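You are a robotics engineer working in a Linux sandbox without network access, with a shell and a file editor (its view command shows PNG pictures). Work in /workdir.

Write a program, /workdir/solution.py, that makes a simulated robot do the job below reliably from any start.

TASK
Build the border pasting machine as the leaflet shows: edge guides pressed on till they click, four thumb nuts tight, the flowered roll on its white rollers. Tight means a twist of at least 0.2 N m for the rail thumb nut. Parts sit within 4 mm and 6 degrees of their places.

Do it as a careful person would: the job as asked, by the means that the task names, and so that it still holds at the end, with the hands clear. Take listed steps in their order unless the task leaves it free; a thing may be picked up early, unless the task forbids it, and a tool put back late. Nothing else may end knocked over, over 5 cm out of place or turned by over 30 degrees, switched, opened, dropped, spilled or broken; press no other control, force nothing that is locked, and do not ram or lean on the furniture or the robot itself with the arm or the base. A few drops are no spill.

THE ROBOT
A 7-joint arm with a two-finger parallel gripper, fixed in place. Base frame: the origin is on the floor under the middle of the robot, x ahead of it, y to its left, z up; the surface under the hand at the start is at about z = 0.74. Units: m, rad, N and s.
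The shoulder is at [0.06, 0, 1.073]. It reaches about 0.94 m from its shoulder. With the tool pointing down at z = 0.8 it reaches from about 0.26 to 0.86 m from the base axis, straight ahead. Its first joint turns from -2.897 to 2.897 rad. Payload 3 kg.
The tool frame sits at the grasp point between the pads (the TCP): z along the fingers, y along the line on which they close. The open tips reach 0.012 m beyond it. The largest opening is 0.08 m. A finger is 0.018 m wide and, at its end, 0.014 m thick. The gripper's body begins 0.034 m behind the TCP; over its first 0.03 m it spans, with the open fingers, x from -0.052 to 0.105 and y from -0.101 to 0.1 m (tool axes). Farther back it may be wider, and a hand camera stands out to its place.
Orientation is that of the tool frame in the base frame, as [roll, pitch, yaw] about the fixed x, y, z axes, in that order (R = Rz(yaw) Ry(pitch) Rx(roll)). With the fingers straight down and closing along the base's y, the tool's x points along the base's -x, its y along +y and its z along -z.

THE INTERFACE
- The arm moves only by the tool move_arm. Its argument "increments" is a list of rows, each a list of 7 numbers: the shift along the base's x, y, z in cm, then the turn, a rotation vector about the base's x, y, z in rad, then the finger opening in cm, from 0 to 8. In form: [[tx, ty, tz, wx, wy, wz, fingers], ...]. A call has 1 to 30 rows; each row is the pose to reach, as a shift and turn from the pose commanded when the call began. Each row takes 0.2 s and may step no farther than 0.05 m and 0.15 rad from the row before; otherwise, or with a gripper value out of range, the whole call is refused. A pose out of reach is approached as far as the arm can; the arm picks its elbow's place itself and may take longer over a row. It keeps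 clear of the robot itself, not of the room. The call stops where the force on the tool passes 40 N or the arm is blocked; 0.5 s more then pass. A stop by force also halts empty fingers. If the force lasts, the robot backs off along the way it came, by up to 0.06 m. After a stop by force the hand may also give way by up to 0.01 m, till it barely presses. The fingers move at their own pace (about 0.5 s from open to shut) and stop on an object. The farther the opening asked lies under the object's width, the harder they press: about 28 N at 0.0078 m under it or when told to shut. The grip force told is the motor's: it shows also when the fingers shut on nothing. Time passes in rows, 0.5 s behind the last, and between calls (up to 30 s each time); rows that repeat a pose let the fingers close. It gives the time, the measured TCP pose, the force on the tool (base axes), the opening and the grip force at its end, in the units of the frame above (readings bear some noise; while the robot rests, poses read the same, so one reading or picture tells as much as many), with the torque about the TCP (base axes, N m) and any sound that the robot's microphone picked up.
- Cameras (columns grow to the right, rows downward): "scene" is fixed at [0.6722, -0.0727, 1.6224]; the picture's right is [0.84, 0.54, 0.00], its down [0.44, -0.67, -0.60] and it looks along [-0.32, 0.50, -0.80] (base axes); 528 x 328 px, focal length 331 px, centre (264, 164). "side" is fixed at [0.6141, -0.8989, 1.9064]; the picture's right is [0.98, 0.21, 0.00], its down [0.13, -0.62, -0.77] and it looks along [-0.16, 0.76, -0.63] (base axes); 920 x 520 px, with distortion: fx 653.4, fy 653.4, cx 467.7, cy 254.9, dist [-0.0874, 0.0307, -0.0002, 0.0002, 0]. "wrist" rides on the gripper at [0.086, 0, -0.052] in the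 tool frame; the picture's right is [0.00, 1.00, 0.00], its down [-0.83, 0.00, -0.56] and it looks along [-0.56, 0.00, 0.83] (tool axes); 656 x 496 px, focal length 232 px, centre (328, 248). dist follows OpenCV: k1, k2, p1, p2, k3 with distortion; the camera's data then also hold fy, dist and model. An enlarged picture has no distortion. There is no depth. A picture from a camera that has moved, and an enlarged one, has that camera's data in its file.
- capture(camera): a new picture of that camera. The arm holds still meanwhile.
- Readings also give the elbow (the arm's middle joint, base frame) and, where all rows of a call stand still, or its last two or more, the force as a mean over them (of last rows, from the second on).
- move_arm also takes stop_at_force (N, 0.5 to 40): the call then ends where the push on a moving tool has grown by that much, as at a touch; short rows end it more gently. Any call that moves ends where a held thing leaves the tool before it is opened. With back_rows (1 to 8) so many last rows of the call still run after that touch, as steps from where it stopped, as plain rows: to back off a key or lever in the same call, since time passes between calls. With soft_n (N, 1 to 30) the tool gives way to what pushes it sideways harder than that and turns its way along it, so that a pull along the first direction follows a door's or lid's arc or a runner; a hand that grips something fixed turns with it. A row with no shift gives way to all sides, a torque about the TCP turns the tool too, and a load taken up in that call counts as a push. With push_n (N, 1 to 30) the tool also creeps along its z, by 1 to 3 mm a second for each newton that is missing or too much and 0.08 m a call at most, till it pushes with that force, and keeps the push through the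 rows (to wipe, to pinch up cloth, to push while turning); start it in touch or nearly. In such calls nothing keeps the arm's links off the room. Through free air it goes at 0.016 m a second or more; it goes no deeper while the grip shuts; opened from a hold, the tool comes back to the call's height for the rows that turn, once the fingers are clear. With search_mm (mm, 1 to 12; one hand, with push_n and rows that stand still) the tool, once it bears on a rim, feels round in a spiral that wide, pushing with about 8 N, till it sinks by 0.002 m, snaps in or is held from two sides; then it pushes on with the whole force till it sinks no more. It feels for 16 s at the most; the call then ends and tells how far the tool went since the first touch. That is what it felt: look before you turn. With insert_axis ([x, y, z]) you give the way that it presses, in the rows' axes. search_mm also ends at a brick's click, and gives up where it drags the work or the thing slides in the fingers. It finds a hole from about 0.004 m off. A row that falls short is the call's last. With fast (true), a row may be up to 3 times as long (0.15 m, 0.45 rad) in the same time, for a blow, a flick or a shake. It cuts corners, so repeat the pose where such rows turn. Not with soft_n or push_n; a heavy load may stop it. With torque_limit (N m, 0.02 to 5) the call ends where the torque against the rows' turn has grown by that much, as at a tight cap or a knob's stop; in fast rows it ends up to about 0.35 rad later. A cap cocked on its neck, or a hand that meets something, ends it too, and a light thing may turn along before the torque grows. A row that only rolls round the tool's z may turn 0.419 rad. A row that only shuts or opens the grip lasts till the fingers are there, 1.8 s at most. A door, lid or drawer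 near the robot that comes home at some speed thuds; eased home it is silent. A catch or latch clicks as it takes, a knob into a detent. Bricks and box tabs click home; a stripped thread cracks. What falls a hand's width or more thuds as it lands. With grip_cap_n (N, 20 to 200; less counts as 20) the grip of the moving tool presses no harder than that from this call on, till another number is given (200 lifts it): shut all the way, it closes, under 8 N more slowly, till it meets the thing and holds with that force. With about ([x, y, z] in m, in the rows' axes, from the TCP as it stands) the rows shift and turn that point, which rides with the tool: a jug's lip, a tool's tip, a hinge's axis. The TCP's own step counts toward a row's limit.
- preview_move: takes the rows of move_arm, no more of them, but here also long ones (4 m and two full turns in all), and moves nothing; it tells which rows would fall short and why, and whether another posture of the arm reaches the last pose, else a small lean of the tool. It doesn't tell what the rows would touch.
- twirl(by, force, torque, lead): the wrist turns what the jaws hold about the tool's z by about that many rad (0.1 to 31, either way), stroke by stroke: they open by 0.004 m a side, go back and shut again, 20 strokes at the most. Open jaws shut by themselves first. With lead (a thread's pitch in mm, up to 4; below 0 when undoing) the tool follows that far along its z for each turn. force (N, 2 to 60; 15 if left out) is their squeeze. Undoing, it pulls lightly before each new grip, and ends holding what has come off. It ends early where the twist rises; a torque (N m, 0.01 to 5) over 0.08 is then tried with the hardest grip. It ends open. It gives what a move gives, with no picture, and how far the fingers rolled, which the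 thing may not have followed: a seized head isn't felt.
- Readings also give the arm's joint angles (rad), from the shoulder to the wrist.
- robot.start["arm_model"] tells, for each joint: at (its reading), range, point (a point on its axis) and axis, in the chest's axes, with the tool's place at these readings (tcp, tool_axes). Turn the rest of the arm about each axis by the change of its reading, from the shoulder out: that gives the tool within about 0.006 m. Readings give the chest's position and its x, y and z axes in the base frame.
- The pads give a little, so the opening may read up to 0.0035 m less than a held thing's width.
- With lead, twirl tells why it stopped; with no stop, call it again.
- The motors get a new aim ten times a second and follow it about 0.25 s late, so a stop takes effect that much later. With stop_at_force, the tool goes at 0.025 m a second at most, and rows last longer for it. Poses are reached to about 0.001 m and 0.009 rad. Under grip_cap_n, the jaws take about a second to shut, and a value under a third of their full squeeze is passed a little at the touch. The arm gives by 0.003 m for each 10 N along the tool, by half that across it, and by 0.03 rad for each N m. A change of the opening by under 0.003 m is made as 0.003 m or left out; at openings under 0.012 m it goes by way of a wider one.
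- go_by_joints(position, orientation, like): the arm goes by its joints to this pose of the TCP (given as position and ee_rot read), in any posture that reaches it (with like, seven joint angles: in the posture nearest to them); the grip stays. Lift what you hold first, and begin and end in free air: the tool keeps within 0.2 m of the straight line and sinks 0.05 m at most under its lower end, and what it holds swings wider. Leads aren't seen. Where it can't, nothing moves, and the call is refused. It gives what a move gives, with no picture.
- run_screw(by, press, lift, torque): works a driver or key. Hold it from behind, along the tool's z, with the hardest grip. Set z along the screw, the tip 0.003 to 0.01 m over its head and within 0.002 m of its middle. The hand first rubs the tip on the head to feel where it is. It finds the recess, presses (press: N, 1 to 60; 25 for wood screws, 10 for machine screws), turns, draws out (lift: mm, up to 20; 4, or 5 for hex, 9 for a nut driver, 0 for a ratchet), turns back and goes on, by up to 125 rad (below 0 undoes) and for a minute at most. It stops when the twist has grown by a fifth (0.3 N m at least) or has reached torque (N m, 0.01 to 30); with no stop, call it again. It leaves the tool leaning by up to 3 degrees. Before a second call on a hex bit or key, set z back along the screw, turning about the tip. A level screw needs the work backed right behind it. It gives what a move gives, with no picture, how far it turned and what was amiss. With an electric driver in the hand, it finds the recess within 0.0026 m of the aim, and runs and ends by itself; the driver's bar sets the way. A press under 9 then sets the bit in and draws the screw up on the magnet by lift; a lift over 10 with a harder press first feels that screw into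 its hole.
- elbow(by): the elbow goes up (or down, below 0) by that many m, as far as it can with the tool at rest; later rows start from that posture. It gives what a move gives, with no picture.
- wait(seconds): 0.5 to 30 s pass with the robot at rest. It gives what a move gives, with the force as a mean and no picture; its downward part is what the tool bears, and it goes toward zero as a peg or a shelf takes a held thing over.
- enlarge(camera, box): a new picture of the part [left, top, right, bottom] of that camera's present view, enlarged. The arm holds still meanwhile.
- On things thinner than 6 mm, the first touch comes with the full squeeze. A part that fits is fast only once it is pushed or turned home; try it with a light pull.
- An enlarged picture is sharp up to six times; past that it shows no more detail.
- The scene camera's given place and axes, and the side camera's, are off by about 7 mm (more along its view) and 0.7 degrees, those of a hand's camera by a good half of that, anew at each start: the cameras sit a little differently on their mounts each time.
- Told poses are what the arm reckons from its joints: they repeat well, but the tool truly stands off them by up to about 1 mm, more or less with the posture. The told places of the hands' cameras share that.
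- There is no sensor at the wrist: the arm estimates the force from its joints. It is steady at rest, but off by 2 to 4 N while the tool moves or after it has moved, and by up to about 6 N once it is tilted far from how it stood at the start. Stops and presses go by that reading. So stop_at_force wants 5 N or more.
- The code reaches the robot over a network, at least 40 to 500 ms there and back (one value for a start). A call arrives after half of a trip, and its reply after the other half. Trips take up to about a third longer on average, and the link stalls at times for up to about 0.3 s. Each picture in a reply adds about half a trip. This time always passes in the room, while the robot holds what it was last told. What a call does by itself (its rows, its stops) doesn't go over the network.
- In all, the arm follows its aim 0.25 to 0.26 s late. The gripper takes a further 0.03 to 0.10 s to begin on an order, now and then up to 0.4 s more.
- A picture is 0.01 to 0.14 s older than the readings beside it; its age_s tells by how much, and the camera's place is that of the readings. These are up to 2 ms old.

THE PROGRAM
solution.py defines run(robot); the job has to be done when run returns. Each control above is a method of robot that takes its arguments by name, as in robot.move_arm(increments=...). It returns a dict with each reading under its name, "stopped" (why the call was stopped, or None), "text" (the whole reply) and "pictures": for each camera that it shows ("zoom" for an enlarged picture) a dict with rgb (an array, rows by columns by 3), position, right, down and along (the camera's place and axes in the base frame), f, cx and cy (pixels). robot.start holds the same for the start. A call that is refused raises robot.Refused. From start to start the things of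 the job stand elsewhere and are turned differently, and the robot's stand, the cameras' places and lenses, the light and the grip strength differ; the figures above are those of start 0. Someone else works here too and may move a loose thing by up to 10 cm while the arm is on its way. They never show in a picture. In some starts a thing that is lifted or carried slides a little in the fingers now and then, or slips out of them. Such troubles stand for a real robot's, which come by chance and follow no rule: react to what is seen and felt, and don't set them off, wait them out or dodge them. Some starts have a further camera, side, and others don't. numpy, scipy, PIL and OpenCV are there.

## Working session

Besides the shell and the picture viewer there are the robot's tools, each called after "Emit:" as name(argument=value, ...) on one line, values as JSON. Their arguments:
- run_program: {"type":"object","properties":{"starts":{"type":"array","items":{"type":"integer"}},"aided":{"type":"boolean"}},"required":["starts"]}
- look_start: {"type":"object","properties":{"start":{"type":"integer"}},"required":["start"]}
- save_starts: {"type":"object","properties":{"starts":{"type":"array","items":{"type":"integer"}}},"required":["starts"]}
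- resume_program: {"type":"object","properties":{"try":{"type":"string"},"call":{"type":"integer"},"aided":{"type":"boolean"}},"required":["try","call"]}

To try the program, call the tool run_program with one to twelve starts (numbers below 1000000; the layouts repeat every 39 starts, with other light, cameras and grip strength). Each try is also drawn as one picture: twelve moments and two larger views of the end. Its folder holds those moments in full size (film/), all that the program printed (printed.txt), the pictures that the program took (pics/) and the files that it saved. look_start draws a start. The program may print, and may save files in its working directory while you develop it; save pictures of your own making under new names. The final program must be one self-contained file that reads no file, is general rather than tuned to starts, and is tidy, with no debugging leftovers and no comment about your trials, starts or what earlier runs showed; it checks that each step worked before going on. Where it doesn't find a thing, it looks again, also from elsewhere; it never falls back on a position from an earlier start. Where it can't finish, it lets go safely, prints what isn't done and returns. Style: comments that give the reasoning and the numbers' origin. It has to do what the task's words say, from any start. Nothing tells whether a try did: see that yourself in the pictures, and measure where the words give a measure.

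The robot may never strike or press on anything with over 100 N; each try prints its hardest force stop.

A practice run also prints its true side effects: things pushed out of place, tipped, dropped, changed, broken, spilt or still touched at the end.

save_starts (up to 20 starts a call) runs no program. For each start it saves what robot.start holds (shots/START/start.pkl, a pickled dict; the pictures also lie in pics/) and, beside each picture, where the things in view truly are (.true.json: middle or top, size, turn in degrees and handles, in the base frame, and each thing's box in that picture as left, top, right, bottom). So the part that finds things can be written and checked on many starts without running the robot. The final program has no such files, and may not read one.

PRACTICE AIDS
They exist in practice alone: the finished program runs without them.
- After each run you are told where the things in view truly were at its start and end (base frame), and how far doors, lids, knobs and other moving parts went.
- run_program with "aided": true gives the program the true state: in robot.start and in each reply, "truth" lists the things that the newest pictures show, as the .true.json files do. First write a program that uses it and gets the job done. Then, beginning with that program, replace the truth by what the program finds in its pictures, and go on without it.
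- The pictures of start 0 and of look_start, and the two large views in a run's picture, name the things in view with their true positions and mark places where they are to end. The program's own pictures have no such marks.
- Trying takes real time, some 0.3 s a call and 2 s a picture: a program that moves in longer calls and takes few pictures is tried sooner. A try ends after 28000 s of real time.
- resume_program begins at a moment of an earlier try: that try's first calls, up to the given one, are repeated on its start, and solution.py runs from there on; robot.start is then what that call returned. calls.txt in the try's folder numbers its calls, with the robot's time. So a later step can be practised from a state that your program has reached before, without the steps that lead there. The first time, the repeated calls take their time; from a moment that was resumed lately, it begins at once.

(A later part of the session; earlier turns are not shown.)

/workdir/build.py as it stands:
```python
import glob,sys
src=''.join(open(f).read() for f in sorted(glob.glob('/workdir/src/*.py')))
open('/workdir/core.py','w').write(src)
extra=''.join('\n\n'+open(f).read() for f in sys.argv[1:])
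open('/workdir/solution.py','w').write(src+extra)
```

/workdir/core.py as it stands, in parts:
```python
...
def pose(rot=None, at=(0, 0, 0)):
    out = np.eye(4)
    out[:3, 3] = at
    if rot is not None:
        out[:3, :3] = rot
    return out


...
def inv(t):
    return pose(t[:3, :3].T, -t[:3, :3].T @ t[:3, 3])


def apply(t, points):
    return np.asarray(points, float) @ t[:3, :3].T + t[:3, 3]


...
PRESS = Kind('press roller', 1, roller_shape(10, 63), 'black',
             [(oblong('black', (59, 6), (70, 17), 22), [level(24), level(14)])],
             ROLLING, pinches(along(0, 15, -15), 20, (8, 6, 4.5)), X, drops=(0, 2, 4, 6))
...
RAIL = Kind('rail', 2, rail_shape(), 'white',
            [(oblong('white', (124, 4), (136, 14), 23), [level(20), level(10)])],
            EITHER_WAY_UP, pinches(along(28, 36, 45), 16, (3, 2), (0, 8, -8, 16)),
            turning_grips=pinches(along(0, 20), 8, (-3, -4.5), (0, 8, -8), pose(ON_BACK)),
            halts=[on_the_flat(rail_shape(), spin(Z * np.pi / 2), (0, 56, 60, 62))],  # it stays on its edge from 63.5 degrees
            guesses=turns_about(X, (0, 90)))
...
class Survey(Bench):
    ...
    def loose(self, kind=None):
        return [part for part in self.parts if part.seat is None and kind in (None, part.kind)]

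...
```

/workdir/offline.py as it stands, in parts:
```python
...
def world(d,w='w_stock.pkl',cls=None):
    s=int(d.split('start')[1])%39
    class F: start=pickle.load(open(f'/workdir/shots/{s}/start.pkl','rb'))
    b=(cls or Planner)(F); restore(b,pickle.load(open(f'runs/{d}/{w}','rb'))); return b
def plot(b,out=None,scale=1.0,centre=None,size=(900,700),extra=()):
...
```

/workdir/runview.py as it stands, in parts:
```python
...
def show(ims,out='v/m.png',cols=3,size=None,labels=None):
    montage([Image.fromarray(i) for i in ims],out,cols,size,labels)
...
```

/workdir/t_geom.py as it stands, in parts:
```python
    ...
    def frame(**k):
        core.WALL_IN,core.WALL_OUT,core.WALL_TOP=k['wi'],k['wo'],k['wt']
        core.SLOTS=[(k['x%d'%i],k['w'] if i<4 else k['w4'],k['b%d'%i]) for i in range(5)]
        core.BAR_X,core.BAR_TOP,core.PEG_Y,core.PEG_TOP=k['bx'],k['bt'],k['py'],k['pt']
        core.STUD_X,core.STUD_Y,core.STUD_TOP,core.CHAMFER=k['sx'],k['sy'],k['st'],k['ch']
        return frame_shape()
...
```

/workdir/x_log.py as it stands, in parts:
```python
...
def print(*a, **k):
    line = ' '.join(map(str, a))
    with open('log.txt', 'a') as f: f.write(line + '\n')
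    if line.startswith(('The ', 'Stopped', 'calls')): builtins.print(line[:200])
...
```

Emit:
run_program(starts=[117,43,44,45,46,47], aided=true)

```text
start 117: the program ran to its end; ended at 6130 s after 2902 calls; force stops 0; side effects: none; picture: runs/042_start117/film.png
truly, at the start (base frame, m): pasting machine frame middle [0.293, 0.471, 0.789], turned -155.0 degrees; ribbed paste roller middle [0.001, 0.736, 0.776], turned -48.0 degrees; press roller middle [0.039, 0.692, 0.764], turned -48.0 degrees; idler roller middle [0.071, 0.657, 0.762], turned -48.0 degrees; idler roller middle [0.102, 0.622, 0.762], turned -48.0 degrees; wiper bar middle [0.134, 0.586, 0.764], turned -48.0 degrees; flowered border roll middle [0.134, 0.804, 0.773], turned -48.0 degrees; paste trough middle [0.628, 0.282, 0.76], turned 103.0 degrees; keeper rail middle [0.462, 0.23, 0.76], turned -42.0 degrees; keeper rail middle [0.491, 0.262, 0.76], turned -42.0 degrees; edge guide middle [0.25, 0.658, 0.755], turned 175.0 degrees; edge guide middle [0.143, 0.546, 0.751], turned 0.0 degrees; rail thumb nut middle [0.551, 0.42, 0.755], turned 40.0 degrees; rail thumb nut middle [0.407, 0.213, 0.755], turned -42.0 degrees; rail thumb nut middle [0.449, 0.156, 0.755], turned 101.0 degrees; rail thumb nut middle [0.509, 0.107, 0.755], turned 117.0 degrees
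truly, at the end (base frame, m): pasting machine frame middle [0.293, 0.471, 0.789], turned -155.0 degrees; ribbed paste roller middle [0.385, 0.553, 0.773], turned -70.0 degrees; press roller middle [0.199, 0.56, 0.792], turned -160.0 degrees; idler roller middle [0.334, 0.491, 0.79], turned -155.0 degrees; idler roller middle [0.373, 0.507, 0.798], turned -147.0 degrees; wiper bar middle [0.224, 0.439, 0.798], turned 25.0 degrees; flowered border roll middle [0.134, 0.803, 0.773], turned -48.0 degrees; paste trough middle [0.247, 0.45, 0.763], turned 25.0 degrees; keeper rail middle [0.462, 0.23, 0.76], turned -42.0 degrees; keeper rail middle [0.491, 0.262, 0.76], turned -41.0 degrees; edge guide middle [0.25, 0.658, 0.756], turned 84.0 degrees; edge guide middle [0.151, 0.503, 0.747], turned 109.0 degrees; rail thumb nut middle [0.551, 0.42, 0.755], turned 40.0 degrees; rail thumb nut middle [0.407, 0.212, 0.755], turned -42.0 degrees; rail thumb nut middle [0.449, 0.156, 0.755], turned 101.0 degrees; rail thumb nut middle [0.509, 0.107, 0.755], turned 117.0 degrees
The step 1 FAILED: paste roller
The step 3 FAILED: press roller
The step 5 FAILED: white roller
Stopped: the white roller could not be built in. Not built in: white roller, edge guide, edge guide, rail, rail, thumb nut, thumb nut, thumb nut, thumb nut, flowered roll
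calls 2902 real 6884 s

start 43: the program ran to its end; ended at 4215 s after 1894 calls; force stops 1, the hardest at 40 N; side effects: none; picture: runs/042_start43/film.png
truly, at the start (base frame, m): pasting machine frame middle [0.392, 0.426, 0.789], turned 46.0 degrees; ribbed paste roller middle [0.057, 0.63, 0.776], turned -42.0 degrees; press roller middle [0.1, 0.591, 0.764], turned -42.0 degrees; idler roller middle [0.136, 0.559, 0.762], turned -42.0 degrees; idler roller middle [0.17, 0.528, 0.762], turned -42.0 degrees; wiper bar middle [0.206, 0.496, 0.764], turned -42.0 degrees; flowered border roll middle [0.182, 0.713, 0.773], turned -42.0 degrees; paste trough middle [0.68, 0.245, 0.76], turned 24.0 degrees; keeper rail middle [0.547, 0.186, 0.76], turned -45.0 degrees; keeper rail middle [0.577, 0.216, 0.76], turned -45.0 degrees; edge guide middle [0.3, 0.709, 0.747], turned -123.0 degrees; edge guide middle [0.317, 0.578, 0.755], turned -37.0 degrees; rail thumb nut middle [0.597, 0.327, 0.755], turned -171.0 degrees; rail thumb nut middle [0.544, 0.302, 0.755], turned -134.0 degrees; rail thumb nut middle [0.558, 0.372, 0.755], turned -155.0 degrees; rail thumb nut middle [0.519, 0.128, 0.755], turned -16.0 degrees
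truly, at the end (base frame, m): pasting machine frame middle [0.392, 0.426, 0.789], turned 46.0 degrees; ribbed paste roller middle [0.367, 0.587, 0.762], turned -58.0 degrees; press roller middle [0.262, 0.479, 0.75], turned 147.0 degrees; idler roller middle [0.254, 0.451, 0.795], turned -117.0 degrees; idler roller middle [0.36, 0.393, 0.79], turned -134.0 degrees; wiper bar middle [0.444, 0.481, 0.798], turned -134.0 degrees; flowered border roll middle [0.182, 0.713, 0.773], turned -42.0 degrees; paste trough middle [0.429, 0.464, 0.763], turned 46.0 degrees; keeper rail middle [0.547, 0.186, 0.76], turned -45.0 degrees; keeper rail middle [0.577, 0.216, 0.76], turned -45.0 degrees; edge guide middle [0.3, 0.709, 0.747], turned -123.0 degrees; edge guide middle [0.435, 1.083, 0.748], turned -102.0 degrees; rail thumb nut middle [0.597, 0.327, 0.755], turned -171.0 degrees; rail thumb nut middle [0.544, 0.302, 0.755], turned -134.0 degrees; rail thumb nut middle [0.558, 0.372, 0.755], turned -155.0 degrees; rail thumb nut middle [0.519, 0.128, 0.755], turned -16.0 degrees
The step 1 FAILED: paste roller
The step 3 FAILED: press roller
The step 5 FAILED: white roller
Stopped: the white roller could not be built in. Not built in: white roller, edge guide, edge guide, rail, rail, thumb nut, thumb nut, thumb nut, thumb nut, flowered roll
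calls 1894 real 5357 s

start 44: the program ran to its end; ended at 5684 s after 2275 calls; force stops 0; side effects: none; picture: runs/042_start44/film.png
truly, at the start (base frame, m): pasting machine frame middle [0.399, 0.504, 0.789], turned -54.0 degrees; ribbed paste roller middle [0.031, 0.695, 0.776], turned -48.0 degrees; press roller middle [0.07, 0.652, 0.764], turned -48.0 degrees; idler roller middle [0.102, 0.616, 0.762], turned -48.0 degrees; idler roller middle [0.132, 0.582, 0.762], turned -48.0 degrees; wiper bar middle [0.164, 0.546, 0.764], turned -48.0 degrees; flowered border roll middle [0.164, 0.764, 0.773], turned -48.0 degrees; paste trough middle [0.645, 0.283, 0.76], turned -147.0 degrees; keeper rail middle [0.503, 0.199, 0.76], turned -45.0 degrees; keeper rail middle [0.534, 0.23, 0.76], turned -45.0 degrees; edge guide middle [0.254, 0.668, 0.755], turned -51.0 degrees; edge guide middle [0.308, 0.665, 0.755], turned -119.0 degrees; rail thumb nut middle [0.438, 0.182, 0.755], turned 129.0 degrees; rail thumb nut middle [0.561, 0.37, 0.755], turned 102.0 degrees; rail thumb nut middle [0.404, 0.233, 0.755], turned 167.0 degrees; rail thumb nut middle [0.572, 0.075, 0.751], turned 0.0 degrees
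truly, at the end (base frame, m): pasting machine frame middle [0.398, 0.504, 0.789], turned -54.0 degrees; ribbed paste roller middle [0.013, 0.717, 0.776], turned -51.0 degrees; press roller middle [0.201, 0.453, 0.75], turned 30.0 degrees; idler roller middle [0.08, 0.633, 0.762], turned -51.0 degrees; idler roller middle [0.109, 0.597, 0.762], turned -51.0 degrees; wiper bar middle [0.443, 0.443, 0.801], turned 126.0 degrees; flowered border roll middle [0.15, 0.777, 0.773], turned -51.0 degrees; paste trough middle [0.425, 0.466, 0.786], turned -144.0 degrees; keeper rail middle [0.503, 0.199, 0.76], turned -45.0 degrees; keeper rail middle [0.534, 0.23, 0.76], turned -45.0 degrees; edge guide middle [0.246, 0.685, 0.756], turned 37.0 degrees; edge guide middle [0.292, 0.667, 0.756], turned -32.0 degrees; rail thumb nut middle [0.438, 0.182, 0.755], turned 129.0 degrees; rail thumb nut middle [0.561, 0.37, 0.755], turned 102.0 degrees; rail thumb nut middle [0.404, 0.233, 0.755], turned 167.0 degrees; rail thumb nut middle [0.572, 0.075, 0.751], turned 0.0 degrees
The step 0 FAILED: trough
The step 1 FAILED: paste roller
The step 3 FAILED: press roller
Stopped: the press roller could not be built in. Not built in: press roller, white roller, white roller, edge guide, edge guide, rail, rail, thumb nut, thumb nut, thumb nut, thumb nut, flowered roll
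calls 2275 real 14714 s

start 45: the program ran to its end; ended at 6638 s after 2786 calls; force stops 0; side effects: none; picture: runs/042_start45/film.png
truly, at the start (base frame, m): pasting machine frame middle [0.385, 0.433, 0.789], turned 141.0 degrees; ribbed paste roller middle [0.113, 0.703, 0.776], turned -47.0 degrees; press roller middle [0.153, 0.661, 0.764], turned -47.0 degrees; idler roller middle [0.186, 0.626, 0.762], turned -47.0 degrees; idler roller middle [0.217, 0.592, 0.762], turned -47.0 degrees; wiper bar middle [0.249, 0.557, 0.764], turned -47.0 degrees; flowered border roll middle [0.246, 0.774, 0.773], turned -47.0 degrees; paste trough middle [0.634, 0.309, 0.76], turned -43.0 degrees; keeper rail middle [0.553, 0.194, 0.76], turned -43.0 degrees; keeper rail middle [0.583, 0.225, 0.76], turned -43.0 degrees; edge guide middle [0.375, 0.623, 0.751], turned -95.0 degrees; edge guide middle [0.13, 0.78, 0.751], turned 84.0 degrees; rail thumb nut middle [0.572, 0.115, 0.755], turned -66.0 degrees; rail thumb nut middle [0.686, 0.186, 0.755], turned 149.0 degrees; rail thumb nut middle [0.624, 0.064, 0.749], turned -125.0 degrees; rail thumb nut middle [0.719, 0.242, 0.755], turned 64.0 degrees
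truly, at the end (base frame, m): pasting machine frame middle [0.385, 0.432, 0.789], turned 141.0 degrees; ribbed paste roller middle [0.346, 0.464, 0.783], turned 141.0 degrees; press roller middle [0.366, 0.447, 0.803], turned 141.0 degrees; idler roller middle [0.42, 0.404, 0.79], turned -39.0 degrees; idler roller middle [0.454, 0.377, 0.79], turned -39.0 degrees; wiper bar middle [0.326, 0.48, 0.798], turned -39.0 degrees; flowered border roll middle [0.45, 0.539, 0.785], turned -13.0 degrees; paste trough middle [0.345, 0.463, 0.763], turned 141.0 degrees; keeper rail middle [0.34, 0.378, 0.819], turned -39.0 degrees; keeper rail middle [0.429, 0.487, 0.819], turned -39.0 degrees; edge guide middle [0.364, 0.381, 0.802], turned 74.0 degrees; edge guide middle [0.43, 0.463, 0.802], turned -39.0 degrees; rail thumb nut middle [0.338, 0.559, 0.83], turned -12.0 degrees; rail thumb nut middle [0.519, 0.414, 0.83], turned -162.0 degrees; rail thumb nut middle [0.25, 0.451, 0.83], turned -10.0 degrees; rail thumb nut middle [0.431, 0.305, 0.83], turned 111.0 degrees
The step 14 FAILED: flowered roll
The machine is built.
calls 2786 real 8833 s

start 46: the program ran to its end; ended at 4487 s after 2009 calls; force stops 0; side effects: none; picture: runs/042_start46/film.png
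truly, at the start (base frame, m): pasting machine frame middle [0.475, 0.475, 0.789], turned -153.0 degrees; ribbed paste roller middle [0.147, 0.741, 0.776], turned -53.0 degrees; press roller middle [0.182, 0.695, 0.764], turned -53.0 degrees; idler roller middle [0.211, 0.657, 0.762], turned -53.0 degrees; idler roller middle [0.239, 0.62, 0.762], turned -53.0 degrees; wiper bar middle [0.268, 0.582, 0.764], turned -53.0 degrees; flowered border roll middle [0.286, 0.799, 0.773], turned -53.0 degrees; paste trough middle [0.769, 0.302, 0.76], turned -137.0 degrees; keeper rail middle [0.613, 0.234, 0.76], turned -44.0 degrees; keeper rail middle [0.643, 0.265, 0.76], turned -44.0 degrees; edge guide middle [0.402, 0.791, 0.748], turned -127.0 degrees; edge guide middle [0.379, 0.701, 0.755], turned 82.0 degrees; rail thumb nut middle [0.619, 0.402, 0.755], turned 14.0 degrees; rail thumb nut middle [0.651, 0.438, 0.755], turned 159.0 degrees; rail thumb nut middle [0.594, 0.123, 0.747], turned -144.0 degrees; rail thumb nut middle [0.533, 0.258, 0.755], turned 15.0 degrees
truly, at the end (base frame, m): pasting machine frame middle [0.475, 0.475, 0.789], turned -153.0 degrees; ribbed paste roller middle [0.43, 0.452, 0.783], turned -153.0 degrees; press roller middle [0.453, 0.463, 0.803], turned 27.0 degrees; idler roller middle [0.553, 0.516, 0.79], turned 27.0 degrees; idler roller middle [0.515, 0.497, 0.79], turned 27.0 degrees; wiper bar middle [0.408, 0.438, 0.798], turned 27.0 degrees; flowered border roll middle [0.534, 0.506, 0.815], turned 27.0 degrees; paste trough middle [0.429, 0.452, 0.763], turned -152.0 degrees; keeper rail middle [0.442, 0.537, 0.819], turned -153.0 degrees; keeper rail middle [0.594, 0.412, 0.744], turned -134.0 degrees; edge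 guide middle [0.513, 0.435, 0.802], turned 99.0 degrees; edge guide middle [0.464, 0.529, 0.802], turned -34.0 degrees; rail thumb nut middle [0.339, 0.483, 0.83], turned 87.0 degrees; rail thumb nut middle [0.404, 0.359, 0.83], turned -45.0 degrees; rail thumb nut middle [0.61, 0.466, 0.83], turned -107.0 degrees; rail thumb nut middle [0.545, 0.59, 0.83], turned -23.0 degrees
The step 9 FAILED: rail
The machine is built.
calls 2009 real 5234 s

start 47: the program ran to its end; ended at 4437 s after 1929 calls; force stops 0; side effects: none; picture: runs/042_start47/film.png
truly, at the start (base frame, m): pasting machine frame middle [0.376, 0.404, 0.789], turned -42.0 degrees; ribbed paste roller middle [0.049, 0.636, 0.776], turned -44.0 degrees; press roller middle [0.091, 0.596, 0.764], turned -44.0 degrees; idler roller middle [0.125, 0.563, 0.762], turned -44.0 degrees; idler roller middle [0.158, 0.53, 0.762], turned -44.0 degrees; wiper bar middle [0.257, 0.503, 0.749], turned 67.0 degrees; flowered border roll middle [0.177, 0.714, 0.773], turned -44.0 degrees; paste trough middle [0.699, 0.294, 0.76], turned -61.0 degrees; keeper rail middle [0.54, 0.148, 0.76], turned -42.0 degrees; keeper rail middle [0.569, 0.18, 0.76], turned -42.0 degrees; edge guide middle [0.396, 0.587, 0.748], turned -3.0 degrees; edge guide middle [0.283, 0.613, 0.755], turned -77.0 degrees; rail thumb nut middle [0.59, 0.411, 0.747], turned 70.0 degrees; rail thumb nut middle [0.412, 0.18, 0.755], turned 70.0 degrees; rail thumb nut middle [0.525, 0.042, 0.753], turned 136.0 degrees; rail thumb nut middle [0.517, 0.305, 0.755], turned -121.0 degrees
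truly, at the end (base frame, m): pasting machine frame middle [0.375, 0.403, 0.789], turned -43.0 degrees; ribbed paste roller middle [0.412, 0.37, 0.783], turned -43.0 degrees; press roller middle [0.393, 0.387, 0.803], turned -43.0 degrees; idler roller middle [0.311, 0.463, 0.79], turned -43.0 degrees; idler roller middle [0.342, 0.434, 0.79], turned -43.0 degrees; wiper bar middle [0.431, 0.351, 0.798], turned -43.0 degrees; flowered border roll middle [0.326, 0.449, 0.815], turned 137.0 degrees; paste trough middle [0.415, 0.369, 0.763], turned -43.0 degrees; keeper rail middle [0.328, 0.352, 0.819], turned 138.0 degrees; keeper rail middle [0.424, 0.454, 0.819], turned -43.0 degrees; edge guide middle [0.399, 0.453, 0.802], turned -158.0 degrees; edge guide middle [0.327, 0.375, 0.802], turned 42.0 degrees; rail thumb nut middle [0.338, 0.533, 0.83], turned 102.0 degrees; rail thumb nut middle [0.413, 0.273, 0.83], turned 112.0 degrees; rail thumb nut middle [0.508, 0.376, 0.83], turned 155.0 degrees; rail thumb nut middle [0.243, 0.43, 0.83], turned -125.0 degrees
The machine is built.
calls 1929 real 5497 s
```

```bash
cd /workdir && for s in 117 43 44; do echo "##### $s"; grep -E "^(DROP|search_frame|The step|== step|[a-z ]+: )|shove" runs/042_start$s/log.txt | grep -v "test drop" | cut -c1-170 | awk '{k=$0; gsub(/[0-9]+/,"",k); if(k==p){c++} else {if(c)print "     x"c+1; c=0; print} p=k}' | head -60; done
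```

```text
##### 117
== step 0 trough from call 135
DROP trough: at [-36.0, 79.0, 140.0] in frame axes, w 0.0 call 152
search_frame trough: from call 288, missing 0 [([-89.0, 129.0, 66.0], [0.67, 0.38, -0.64])]
== step 1 paste roller from call 335
DROP paste roller: at [51.0, -65.0, 123.0] in frame axes, w 45.5 call 352
paste roller: the paste roller is not seen in the hand
paste roller: the arm was held up on its way (stopped in row 12: the held thing left the tool; the commanded pose is now the measured one)
search_frame paste roller: from call 490, missing 0 [([-58.0, -27.0, 56.0], [-0.88, 0.13, -0.45])]
paste roller shove: [91.0, 42.0] [0.3 x0 y0 o13] [0.3 x0 y0 o13] seat daring 0.0 call 502 28s at [333.0, 519.0, 796.0]
paste roller: no paste roller was found that the fingers can get at
     x12
    try: _build_in(self, kind, seat)
The step 1 FAILED: paste roller
== step 2 wiper from call 751
DROP wiper: at [77.0, -73.0, 150.0] in frame axes, w 0.0 call 767
search_frame wiper: from call 920, missing 1 []
search_frame wiper: from call 1075, missing 0 [([63.0, -92.0, 62.0], [0.11, 0.71, 0.69])]
== step 3 press roller from call 1135
DROP press roller: at [42.0, -103.0, 122.0] in frame axes, w 10.9 call 1152
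search_frame press roller: from call 1310, missing 1 []
     x3
press roller: no press roller was found that the fingers can get at
     x6
    try: _build_in(self, kind, seat)
The step 3 FAILED: press roller
== step 4 white roller from call 1664
DROP white roller: at [-47.0, -0.0, 114.0] in frame axes, w 5.9 call 1683
search_frame paste roller: from call 1844, missing 1 []
white roller: no white roller was found that the fingers can get at
     x3
search_frame paste roller: from call 1979, missing 1 []
white roller: no white roller was found that the fingers can get at
     x3
search_frame white roller: from call 2134, missing 0 [([109.0, -217.0, 22.0], [0.96, 0.3, -0.0]), ([-46.0, -3.0, 67.0], [0.0, 0.98, -0.21])]
== step 5 white roller from call 2178
white roller: the white roller met something 12 mm over its place
DROP white roller: at [-87.0, -43.0, 122.0] in frame axes, w 6.3 call 2208
white roller: the white roller met something 11 mm over its place
white roller: the white roller is not in its place
search_frame white roller: from call 2402, missing 0 [([-88.0, 0.0, 58.0], [-0.0, 0.99, -0.11])]
white roller: the white roller is not in its place
white roller: the white roller met something 12 mm over its place
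     x2
white roller: no white roller was found that the fingers can get at
     x3
search_frame white roller: from call 2721, missing 0 [([-88.0, 2.0, 58.0], [-0.0, 0.99, -0.11])]
white roller: the white roller met something 12 mm over its place
white roller: the white roller is not in its place
white roller: the white roller met something 8 mm over its place
     x4
    try: _build_in(self, kind, seat)
The step 5 FAILED: white roller
##### 43
== step 0 trough from call 136
DROP trough: at [101.0, 34.0, 148.0] in frame axes, w 0.0 call 156
== step 1 paste roller from call 210
DROP paste roller: at [50.0, 64.0, 124.0] in frame axes, w 35.0 call 226
search_frame paste roller: from call 355, missing 1 []
     x3
paste roller: no paste roller was found that the fingers can get at
     x6
    try: _build_in(self, kind, seat)
The step 1 FAILED: paste roller
== step 2 wiper from call 684
DROP wiper: at [77.0, 43.0, 141.0] in frame axes, w 0.0 call 703
== step 3 press roller from call 758
DROP press roller: at [24.0, 64.0, 132.0] in frame axes, w 10.9 call 774
press roller: no press roller was found that the fingers can get at
     x2
search_frame edge guide: from call 886, missing 1 [([140.0, 262.0, 8.0], [0.02, 0.0, -1.0])]
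press roller: no press roller was found that the fingers can get at
     x3
search_frame edge guide: from call 983, missing 1 [([140.0, 262.0, 8.0], [0.02, 0.0, -1.0])]
press roller: no press roller was found that the fingers can get at
     x3
search_frame edge guide: from call 1081, missing 1 [([139.0, 262.0, 8.0], [0.02, 0.0, -1.0])]
press roller: no press roller was found that the fingers can get at
     x6
    try: _build_in(self, kind, seat)
The step 3 FAILED: press roller
== step 4 white roller from call 1088
white roller: the white roller has slipped out of the fingers
DROP white roller: at [-49.0, 65.0, 131.0] in frame axes, w 6.3 call 1126
search_frame edge guide: from call 1274, missing 1 [([139.0, 262.0, 8.0], [0.02, 0.0, -1.0])]
white roller: no white roller was found that the fingers can get at
     x3
search_frame white roller: from call 1385, missing 0 [([-82.0, 277.0, 23.0], [1.0, 0.04, 0.0]), ([24.0, 68.0, 80.0], [-0.01, 1.0, 0.02])]
search_frame edge guide: from call 1398, missing 1 [([140.0, 262.0, 8.0], [0.02, 0.0, -1.0])]
== step 5 white roller from call 1437
DROP white roller: at [-87.0, 104.0, 127.0] in frame axes, w 6.3 call 1453
search_frame white roller: from call 1606, missing 0 [([-46.0, 14.0, 50.0], [0.0, 1.0, -0.0])]
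search_frame edge guide: from call 1619, missing 1 [([139.0, 262.0, 8.0], [0.02, 0.0, -1.0])]
white roller: the arm was held up on its way (stopped in row 13: the force on the tool passed its limit at 40 N (the readings are from after the stop); the commanded pose
white roller: the white roller is not where it was
search_frame white roller: from call 1781, missing 1 []
search_frame edge guide: from call 1793, missing 1 [([140.0, 262.0, 8.0], [0.02, 0.0, -1.0])]
     x2
white roller: no white roller was found that the fingers can get at
     x6
    try: _build_in(self, kind, seat)
The step 5 FAILED: white roller
##### 44
== step 0 trough from call 136
DROP trough: at [131.0, 64.0, 142.0] in frame axes, w 2.4 call 153
trough: the trough is not seen in the hand
trough: the arm was held up on its way (stopped in row 8: the held thing left the tool; the commanded pose is now the measured one)
trough: no trough was found that the fingers can get at
     x3
trough shove: [41.0, -57.0] [0.0 x0 y0 o13] [0.0 x0 y0 o13] seat daring 0.0 call 421 13s at [423.0, 468.0, 787.0]
     x3
trough shove: [41.0, -57.0] [0.7 x0 y-30 o13] [0.7 x0 y-30 o13] seat daring 0.0 call 469 9s at [425.0, 467.0, 787.0]
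     x2
trough shove: [25.0, -65.0] [0.0 x0 y0 o13] [0.0 x0 y0 o13] seat daring 0.0 call 501 10s at [429.0, 470.0, 787.0]
     x5
trough shove: [41.0, -57.0] [0.4 x-21 y21 o13] [0.4 x-21 y21 o13] seat daring 0.0 call 582 10s at [428.0, 468.0, 787.0]
     x2
trough shove: [41.0, -57.0] [0.4 x-32 y-32 o13] [2.5 x-32 y-32 o13] seat daring 0.0 call 615 9s at [426.0, 467.0, 787.0]
trough: no trough was found that the fingers can get at
    try: _build_in(self, kind, seat)
The step 0 FAILED: trough
== step 1 paste roller from call 633
paste roller shove: [-55.0, 44.0] [0.2 x0 y0 o13] [0.2 x0 y0 o13] seat daring 0.0 call 633 645s at [30.0, 695.0, 776.0]
     x10
paste roller: the paste roller could not be reached by the fingers
paste roller shove: [-64.0, 28.0] [0.0 x0 y0 o13] [0.0 x0 y0 o13] seat daring 0.8 call 886 426s at [15.0, 713.0, 776.0]
     x2
paste roller: the paste roller could not be reached by the fingers
paste roller shove: [-25.0, 65.0] [0.7 x0 y0 o13] [0.7 x0 y0 o13] seat daring 1.6 call 933 430s at [15.0, 713.0, 776.0]
paste roller: the paste roller could not be reached by the fingers
paste roller: no paste roller was found that the fingers can get at
     x3
paste roller shove: [-55.0, 44.0] [0.2 x0 y0 o13] [0.2 x0 y0 o13] seat daring 1.6 call 1185 430s at [15.0, 713.0, 776.0]
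     x4
    try: _build_in(self, kind, seat)
The step 1 FAILED: paste roller
== step 2 wiper from call 1275
DROP wiper: at [76.0, 65.0, 152.0] in frame axes, w 0.0 call 1291
search_frame trough: from call 1437, missing 0 [([48.0, 0.0, 47.0], [0.93, -0.0, -0.38])]
search_frame wiper: from call 1450, missing 0 [([71.0, 24.0, 64.0], [-0.27, 0.88, 0.39])]
wiper: the wiper lies otherwise than was planned for
== step 3 press roller from call 1536
DROP press roller: at [-141.0, -52.0, 147.0] in frame axes, w 10.9 call 1553
press roller: the press roller met something 17 mm over its place
     x13
    try: _build_in(self, kind, seat)
The step 3 FAILED: press roller
```

```bash
cd /workdir && python build.py && for s in 45 46 47; do echo "##### $s"; grep -E "^(DROP|search_frame|The step|[a-z ]+: )|shove" runs/042_start$s/log.txt | grep -v -E "test drop|try:" | cut -c1-150 | awk '{k=$0; gsub(/[0-9]+/,"",k); if(k==p){c++} else {if(c)print "     x"c+1; c=0; print} p=k}' | head -44; done
```

```text
##### 45
trough: the trough is not where it was
DROP trough: at [-138.0, -5.0, 139.0] in frame axes, w 0.0 call 175
DROP paste roller: at [145.0, -58.0, 151.0] in frame axes, w 35.1 call 248
paste roller: the white roller could not be reached by the fingers
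     x2
DROP wiper: at [93.0, -27.0, 154.0] in frame axes, w 0.0 call 457
DROP press roller: at [32.0, -63.0, 148.0] in frame axes, w 11.0 call 565
search_frame press roller: from call 710, missing 0 [([21.0, -44.0, 68.0], [-0.12, 0.75, -0.65])]
DROP white roller: at [-59.0, -44.0, 121.0] in frame axes, w 6.1 call 773
search_frame white roller: from call 903, missing 0 [([231.0, -18.0, 23.0], [-0.14, -0.99, -0.0]), ([-49.0, -5.0, 46.0], [-0.06, 0.91, -0.41])]
DROP white roller: at [-88.0, -50.0, 142.0] in frame axes, w 6.4 call 966
DROP edge guide: at [261.0, -78.0, 105.0] in frame axes, w 5.2 call 1152
     x2
DROP rail: at [-36.0, 70.0, 140.0] in frame axes, w 7.0 call 1393
rail: no rail was found that the fingers can get at
     x3
search_frame rail: from call 1583, missing 0 [([0.0, -82.0, 79.0], [1.0, -0.0, -0.0])]
rail shove: [-25.0, 65.0] [0.4 x0 y0 o13] [1.8 x0 y0 o13] seat daring 0.0 call 1602 119s at [429.0, 487.0, 819.0]
rail shove: [42.0, 16.0] [0.0 x0 y0 o13] [0.6 x0 y0 o13] seat daring 0.0 call 1631 157s at [429.0, 487.0, 819.0]
rail shove: [-16.0, 42.0] [0.0 x0 y0 o13] [0.2 x0 y0 o13] seat daring 0.0 call 1661 125s at [423.0, 491.0, 814.0]
rail shove: [44.0, -7.0] [0.1 x0 y0 o13] [0.9 x0 y0 o13] seat daring 0.0 call 1690 139s at [429.0, 487.0, 819.0]
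rail shove: [45.0, 5.0] [0.2 x0 y0 o13] [0.5 x0 y0 o13] seat daring 0.0 call 1726 128s at [435.0, 482.0, 819.0]
rail: the rail is not where it was
rail shove: [45.0, 5.0] [0.2 x0 y0 o13] [0.3 x0 y0 o13] seat daring 0.0 call 1735 135s at [435.0, 482.0, 819.0]
     x2
rail shove: [69.0, -11.0] [0.7 x0 y0 o13] [2.3 x0 y0 o13] seat daring 0.0 call 1792 121s at [429.0, 487.0, 819.0]
rail shove: [-5.0, 45.0] [0.2 x0 y0 o13] [0.2 x0 y0 o13] seat daring 0.0 call 1822 142s at [429.0, 487.0, 819.0]
     x2
rail shove: [45.0, 5.0] [0.0 x0 y0 o13] [0.0 x0 y0 o13] seat daring 0.0 call 1881 105s at [435.0, 482.0, 820.0]
     x2
rail shove: [-7.0, 70.0] [0.0 x-11 y11 o13] [1.9 x-11 y11 o13] seat daring 0.0 call 1940 90s at [429.0, 487.0, 819.0]
rail shove: [-25.0, 65.0] [0.5 x0 y0 o13] [2.4 x0 y0 o13] seat daring 0.0 call 1977 99s at [482.0, 445.0, 807.0]
rail: the rail is not where it was
rail shove: [-25.0, 65.0] [0.1 x0 y0 o13] [2.1 x0 y0 o13] seat daring 0.0 call 1990 114s at [485.0, 442.0, 821.0]
rail: the rail is not where it was
search_frame rail: from call 2071, missing 0 [([-1.0, 71.0, 79.0], [1.0, 0.0, 0.0])]
DROP thumb nut: at [-255.0, 91.0, 133.0] in frame axes, w 16.2 call 2278
DROP flowered roll: at [25.0, -91.0, 146.0] in frame axes, w 41.2 call 2488
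search_frame flowered roll: from call 2574, missing 1 []
     x3
flowered roll: no flowered roll was found that the fingers can get at
     x6
The step 14 FAILED: flowered roll
##### 46
DROP trough: at [9.0, 88.0, 141.0] in frame axes, w 0.0 call 153
search_frame trough: from call 292, missing 0 [([-54.0, 132.0, 63.0], [0.19, 0.88, -0.43])]
search_frame thumb nut: from call 304, missing 2 [([50.0, 220.0, 16.0], [-0.1, -1.0, 0.0]), ([58.0, 367.0, 7.0], [0.11, 0.99, -0.0])]
DROP paste roller: at [63.0, -102.0, 119.0] in frame axes, w 34.9 call 391
search_frame paste roller: from call 521, missing 0 [([56.0, -132.0, 51.0], [-0.43, 0.76, 0.48])]
DROP wiper: at [93.0, -102.0, 156.0] in frame axes, w 0.0 call 582
DROP press roller: at [27.0, -99.0, 121.0] in frame axes, w 10.9 call 683
press roller shove: [-37.0, -59.0] [0.8 x0 y0 o13] [0.8 x0 y0 o13] seat daring 0.0 call 703 20s at [321.0, 555.0, 750.0]
DROP white roller: at [-88.0, -22.0, 122.0] in frame axes, w 6.4 call 801
DROP edge guide: at [-71.0, -309.0, 88.0] in frame axes, w 19.0 call 977
DROP rail: at [-35.0, -30.0, 149.0] in frame axes, w 7.0 call 1094
search_frame rail: from call 1204, missing 0 [([-53.0, 264.0, 20.0], [0.32, -0.95, -0.0]), ([-98.0, -10.0, 61.0], [0.87, 0.47, 0.15])]
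DROP rail: at [-41.0, 105.0, 152.0] in frame axes, w 7.1 call 1271
rail: no rail was found that the fingers can get at
     x2
search_frame rail: from call 1371, missing 1 []
rail: no rail was found that the fingers can get at
     x3
search_frame rail: from call 1523, missing 1 []
rail: no rail was found that the fingers can get at
     x6
The step 9 FAILED: rail
thumb nut: the thumb nut could not be reached by the fingers
DROP flowered roll: at [-67.0, -65.0, 156.0] in frame axes, w 41.2 call 1873
search_frame flowered roll: from call 1964, missing 0 [([-34.0, -6.0, 81.0], [-0.9, 0.34, 0.25])]
##### 47
DROP paste roller: at [-19.0, 48.0, 151.0] in frame axes, w 34.8 call 190
wiper: the wiper did not come between the fingers
wiper shove: [-68.0, -74.0] [1.2 x0 y15 o13] [1.2 x0 y15 o13] seat daring 0.0 call 261 15s at [260.0, 500.0, 745.0]
DROP wiper: at [-18.0, -102.0, 159.0] in frame axes, w 16.8 call 296
search_frame wiper: from call 443, missing 0 [([-56.0, -11.0, 50.0], [-0.33, 0.84, -0.43])]
DROP press roller: at [-131.0, 18.0, 124.0] in frame axes, w 11.1 call 535
press roller shove: [-68.0, -74.0] [0.0 x0 y15 o13] [0.0 x0 y15 o13] seat daring 0.8 call 555 37s at [283.0, 509.0, 750.0]
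press roller: no press roller was found that the fingers can get at
     x2
DROP white roller: at [-108.0, 53.0, 127.0] in frame axes, w 6.1 call 754
white roller shove: [68.0, 74.0] [0.0 x-11 y11 o13] [0.0 x-11 y11 o13] seat daring 1.6 call 775 48s at [290.0, 528.0, 749.0]
DROP edge guide: at [-253.0, -27.0, 138.0] in frame axes, w 6.1 call 965
DROP rail: at [131.0, -53.0, 130.0] in frame axes, w 7.1 call 1037
DROP rail: at [6.0, 71.0, 145.0] in frame axes, w 7.1 call 1112
rail: no rail was found that the fingers can get at
     x3
rail shove: [-74.0, 68.0] [1.5 x0 y0 o13] [1.5 x0 y0 o13] seat daring 0.0 call 1277 22s at [-159.0, 687.0, 747.0]
rail: the rail is not where it was
rail: no rail was found that the fingers can get at
     x2
search_frame rail: from call 1372, missing 0 [([-48.0, 72.0, 89.0], [-0.99, -0.0, 0.13])]
DROP thumb nut: at [274.0, -7.0, 62.0] in frame axes, w 16.8 call 1605
     x2
DROP flowered roll: at [-67.0, 65.0, 156.0] in frame axes, w 41.1 call 1799
search_frame flowered roll: from call 1883, missing 0 [([71.0, 41.0, 103.0], [0.36, 0.88, 0.32])]
```

```bash
cd /workdir && cat > t_f.py <<'E'
from offline import *
ims=[]
for d,w,k in [('042_start43','w_fail1.pkl',None),('042_start43','w_fail3.pkl',PRESS),('042_start46','w_fail9.pkl',RAIL)]:
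    b=world(d,w,Job); ims.append(plot(b,None,0.9,None,(600,560))); print(d,w,[(p.kind.name,apply(inv(b.frame),p.pose[:3,3]).round(),(b.frame[:3,:3].T@p.pose[:3,:3])[:,[0,2]].T.round(2).tolist()) for p in b.loose(k) if k])
    if not k: print('paste truly', apply(inv(b.frame),[367,587,762]).round())
for s in (43,46): ims.append(np.array(Image.open(sorted(glob.glob(f'runs/042_start{s}/film/*'))[-1]).convert('RGB').resize((600,560))))
print(sorted(glob.glob('runs/042_start43/film/*'))[-3:])
show(ims,cols=3)
E
timeout 100 python -u t_f.py
```

```text
042_start43 w_fail1.pkl []
paste truly [ 98. 129.  22.]
042_start43 w_fail3.pkl [('press roller', array([-53., 131.,  10.]), [[0.98, 0.19, 0.0], [-0.0, -0.0, 1.0]])]
042_start46 w_fail9.pkl []
['runs/042_start43/film/09_3174s.png', 'runs/042_start43/film/10_3723s.png', 'runs/042_start43/film/11_4215s.png']
```

View /workdir/v/m.png

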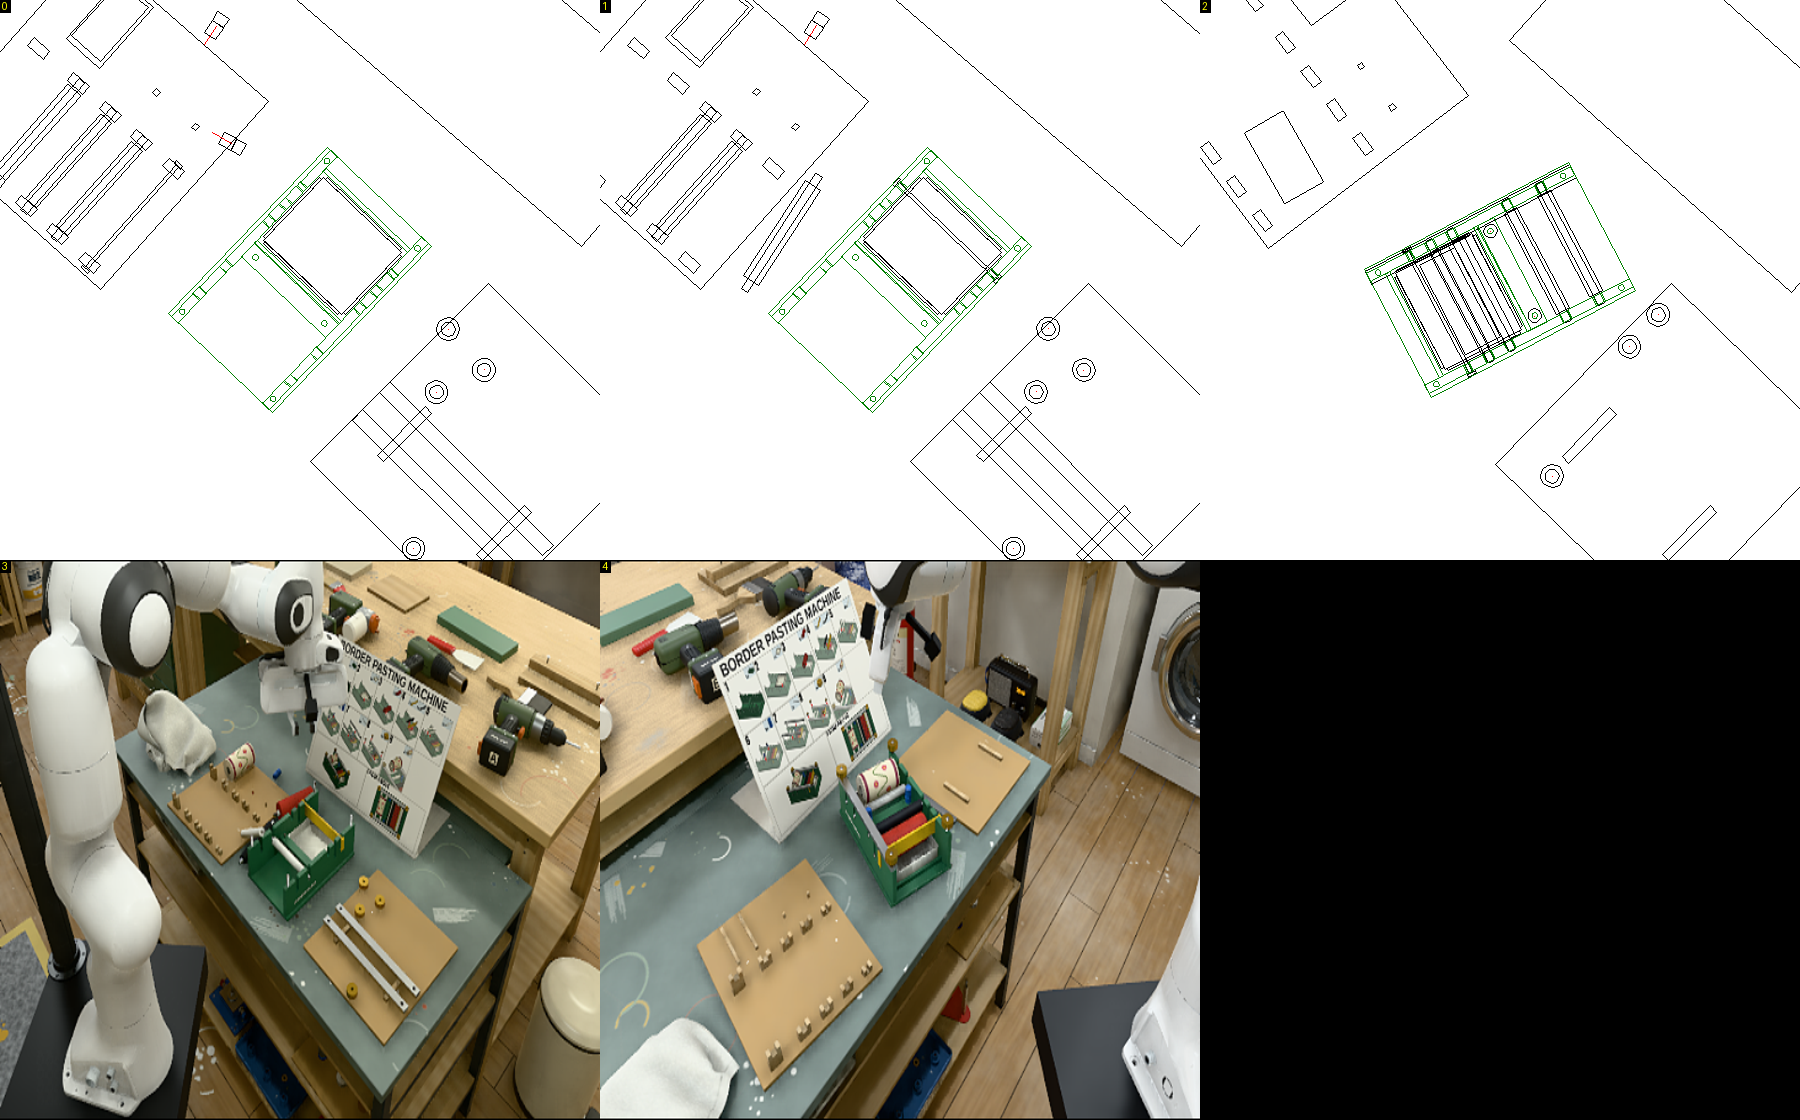

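```bash
cd /workdir && sed -n '/DROP paste/,/search_frame/p' runs/042_start43/log.txt | cut -c1-130 | grep -v "#" | head -8; echo; sed -n '/DROP rail: at \[-41/,/search_frame/p' runs/042_start46/log.txt | cut -c1-130 | grep -v "#"| head -24; echo;  sed -n '/DROP rail: at \[-36/,/shove/p' runs/042_start45/log.txt | cut -c1-130 | grep -v "#" | head -20; grep -A3 "rail shove" runs/042_start47/log.txt | head -5 | cut -c1-150
```

```text
DROP paste roller: at [50.0, 64.0, 124.0] in frame axes, w 35.0 call 226
paste roller: the arm was held up on its way (test drop)
   fit recognise red pic234 n=2 q=0.24 d=[0.1, -0.1, 0.2] r=[-1.5, 1.5, -0.2]
   fit recognise red pic247 n=2 q=0.26 d=[0.1, -0.0, 0.1] r=[5.3, 0.3, 1.8]
   board [0.2, 1.1, -0.1]
   board [1.9, 0.1, -0.0]
   fit recognise brass pic277 n=2 q=0.76 d=[-0.1, 0.1, 0.1] r=[0.2, 0.0, 8.4]
   fit recognise white pic283 n=2 q=0.76 d=[-0.0, -0.0, 0.0] r=[-0.0, 0.0, -0.0]

DROP rail: at [-41.0, 105.0, 152.0] in frame axes, w 7.1 call 1271
rail: the arm was held up on its way (test drop)
   fit recognise white pic1279 n=2 q=0.24 d=[-0.2, -0.4, -0.2] r=[0.4, 0.4, -0.1]
   fit recognise white pic1292 n=2 q=0.31 d=[0.6, -1.1, -0.0] r=[0.7, -1.0, 0.1]
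   fit recognise white pic1298 n=2 q=0.82 d=[0.0, 0.0, -0.0] r=[-0.0, -0.0, 0.0]
rail: no rail was found that the fingers can get at
rail: no rail was found that the fingers can get at
   board [0.2, 0.1, -0.0]
   board [2.6, -0.9, -0.0]
   fit recognise brass pic1328 n=2 q=0.82 d=[0.0, 0.0, -0.1] r=[-0.0, 0.3, 4.3]
   fit recognise brass pic1334 n=2 q=0.73 d=[0.1, -0.0, -0.0] r=[0.0, -0.0, 3.0]
   fit recognise brass pic1340 n=2 q=0.72 d=[-0.0, -0.2, 0.2] r=[-0.2, -0.1, -4.4]
   fit recognise brass pic1346 n=2 q=0.76 d=[-0.0, -0.1, 0.1] r=[0.2, 0.3, 16.7]
   fit recognise white pic1352 n=2 q=0.46 d=[-1.1, -2.1, -1.0] r=[-9.7, -6.0, -0.5]
   fit recognise white pic1358 n=2 q=0.92 d=[-0.0, -0.0, -0.0] r=[0.3, -0.6, -0.0]
   fit recognise white pic1364 n=2 q=0.33 d=[0.1, -0.6, 0.8] r=[-0.4, -0.1, -0.1]
   fit recognise white pic1371 n=2 q=0.31 d=[-0.1, 0.3, -0.8] r=[-1.3, 0.4, -0.3]
   fit recognise white pic1385 n=2 q=0.31 d=[-0.2, -0.6, 1.6] r=[-1.2, -0.6, -0.6]
   fit recognise white pic1393 n=2 q=0.33 d=[-0.1, -0.4, 1.4] r=[0.1, 0.3, 0.1]
search_frame rail: from call 1371, missing 1 []

DROP rail: at [-36.0, 70.0, 140.0] in frame axes, w 7.0 call 1393
rail: the arm was held up on its way (test drop)
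   fit recognise white pic1401 n=2 q=0.45 d=[-0.0, -0.1, -0.5] r=[-1.3, 1.2, 0.0]
   fit recognise white pic1413 n=2 q=0.14 d=[-0.4, 0.0, 1.6] r=[1.5, -0.6, 0.3]
   fit recognise white pic1419 n=2 q=0.32 d=[0.3, -0.2, -3.7] r=[-1.9, -0.6, -0.1]
   fit recognise white pic1425 n=2 q=0.39 d=[-1.6, 1.4, -1.3] r=[-0.7, -0.6, 0.0]
   fit recognise white pic1431 n=2 q=0.26 d=[-0.1, 0.3, 0.8] r=[0.3, -0.4, 0.0]
   fit recognise white pic1437 n=2 q=0.31 d=[0.3, -0.1, -0.1] r=[-1.3, -1.1, -0.0]
   board [0.6, 2.3, 0.0]
   board [1.2, -0.2, 0.1]
   fit recognise brass pic1468 n=2 q=0.86 d=[0.0, 0.0, -0.1] r=[0.1, -0.3, 1.6]
   fit recognise brass pic1474 n=2 q=0.75 d=[-0.0, -0.1, 0.1] r=[0.1, -0.1, 9.8]
   fit recognise brass pic1480 n=2 q=0.76 d=[0.0, 0.0, 0.0] r=[0.3, 0.0, 14.3]
   fit recognise brass pic1486 n=2 q=0.77 d=[0.1, -0.0, -0.2] r=[-0.3, -0.0, 6.8]
   fit recognise white pic1489 n=1 q=0.62 d=[2.3, 5.4, 13.9] r=[-4.6, -5.4, 2.9]
   fit recognise white pic1495 n=2 q=0.95 d=[-0.0, -0.0, 0.0] r=[5.8, 5.4, 0.0]
rail: no rail was found that the fingers can get at
rail: no rail was found that the fingers can get at
rail: no rail was found that the fingers can get at
   board [-0.6, -0.2, 0.0]
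rail shove: [-74.0, 68.0] [1.5 x0 y0 o13] [1.5 x0 y0 o13] seat daring 0.0 call 1277 22s at [-159.0, 687.0, 747.0]
   fit check_part white pic1280 n=1 q=0.63 d=[-1.8, 3.1, -19.8] r=[-5.6, 10.3, 0.8]
   fit check_part white pic1283 n=2 q=0.57 d=[0.7, -1.7, 0.2] r=[-13.1, 13.2, 0.3]
rail: the rail is not where it was
```

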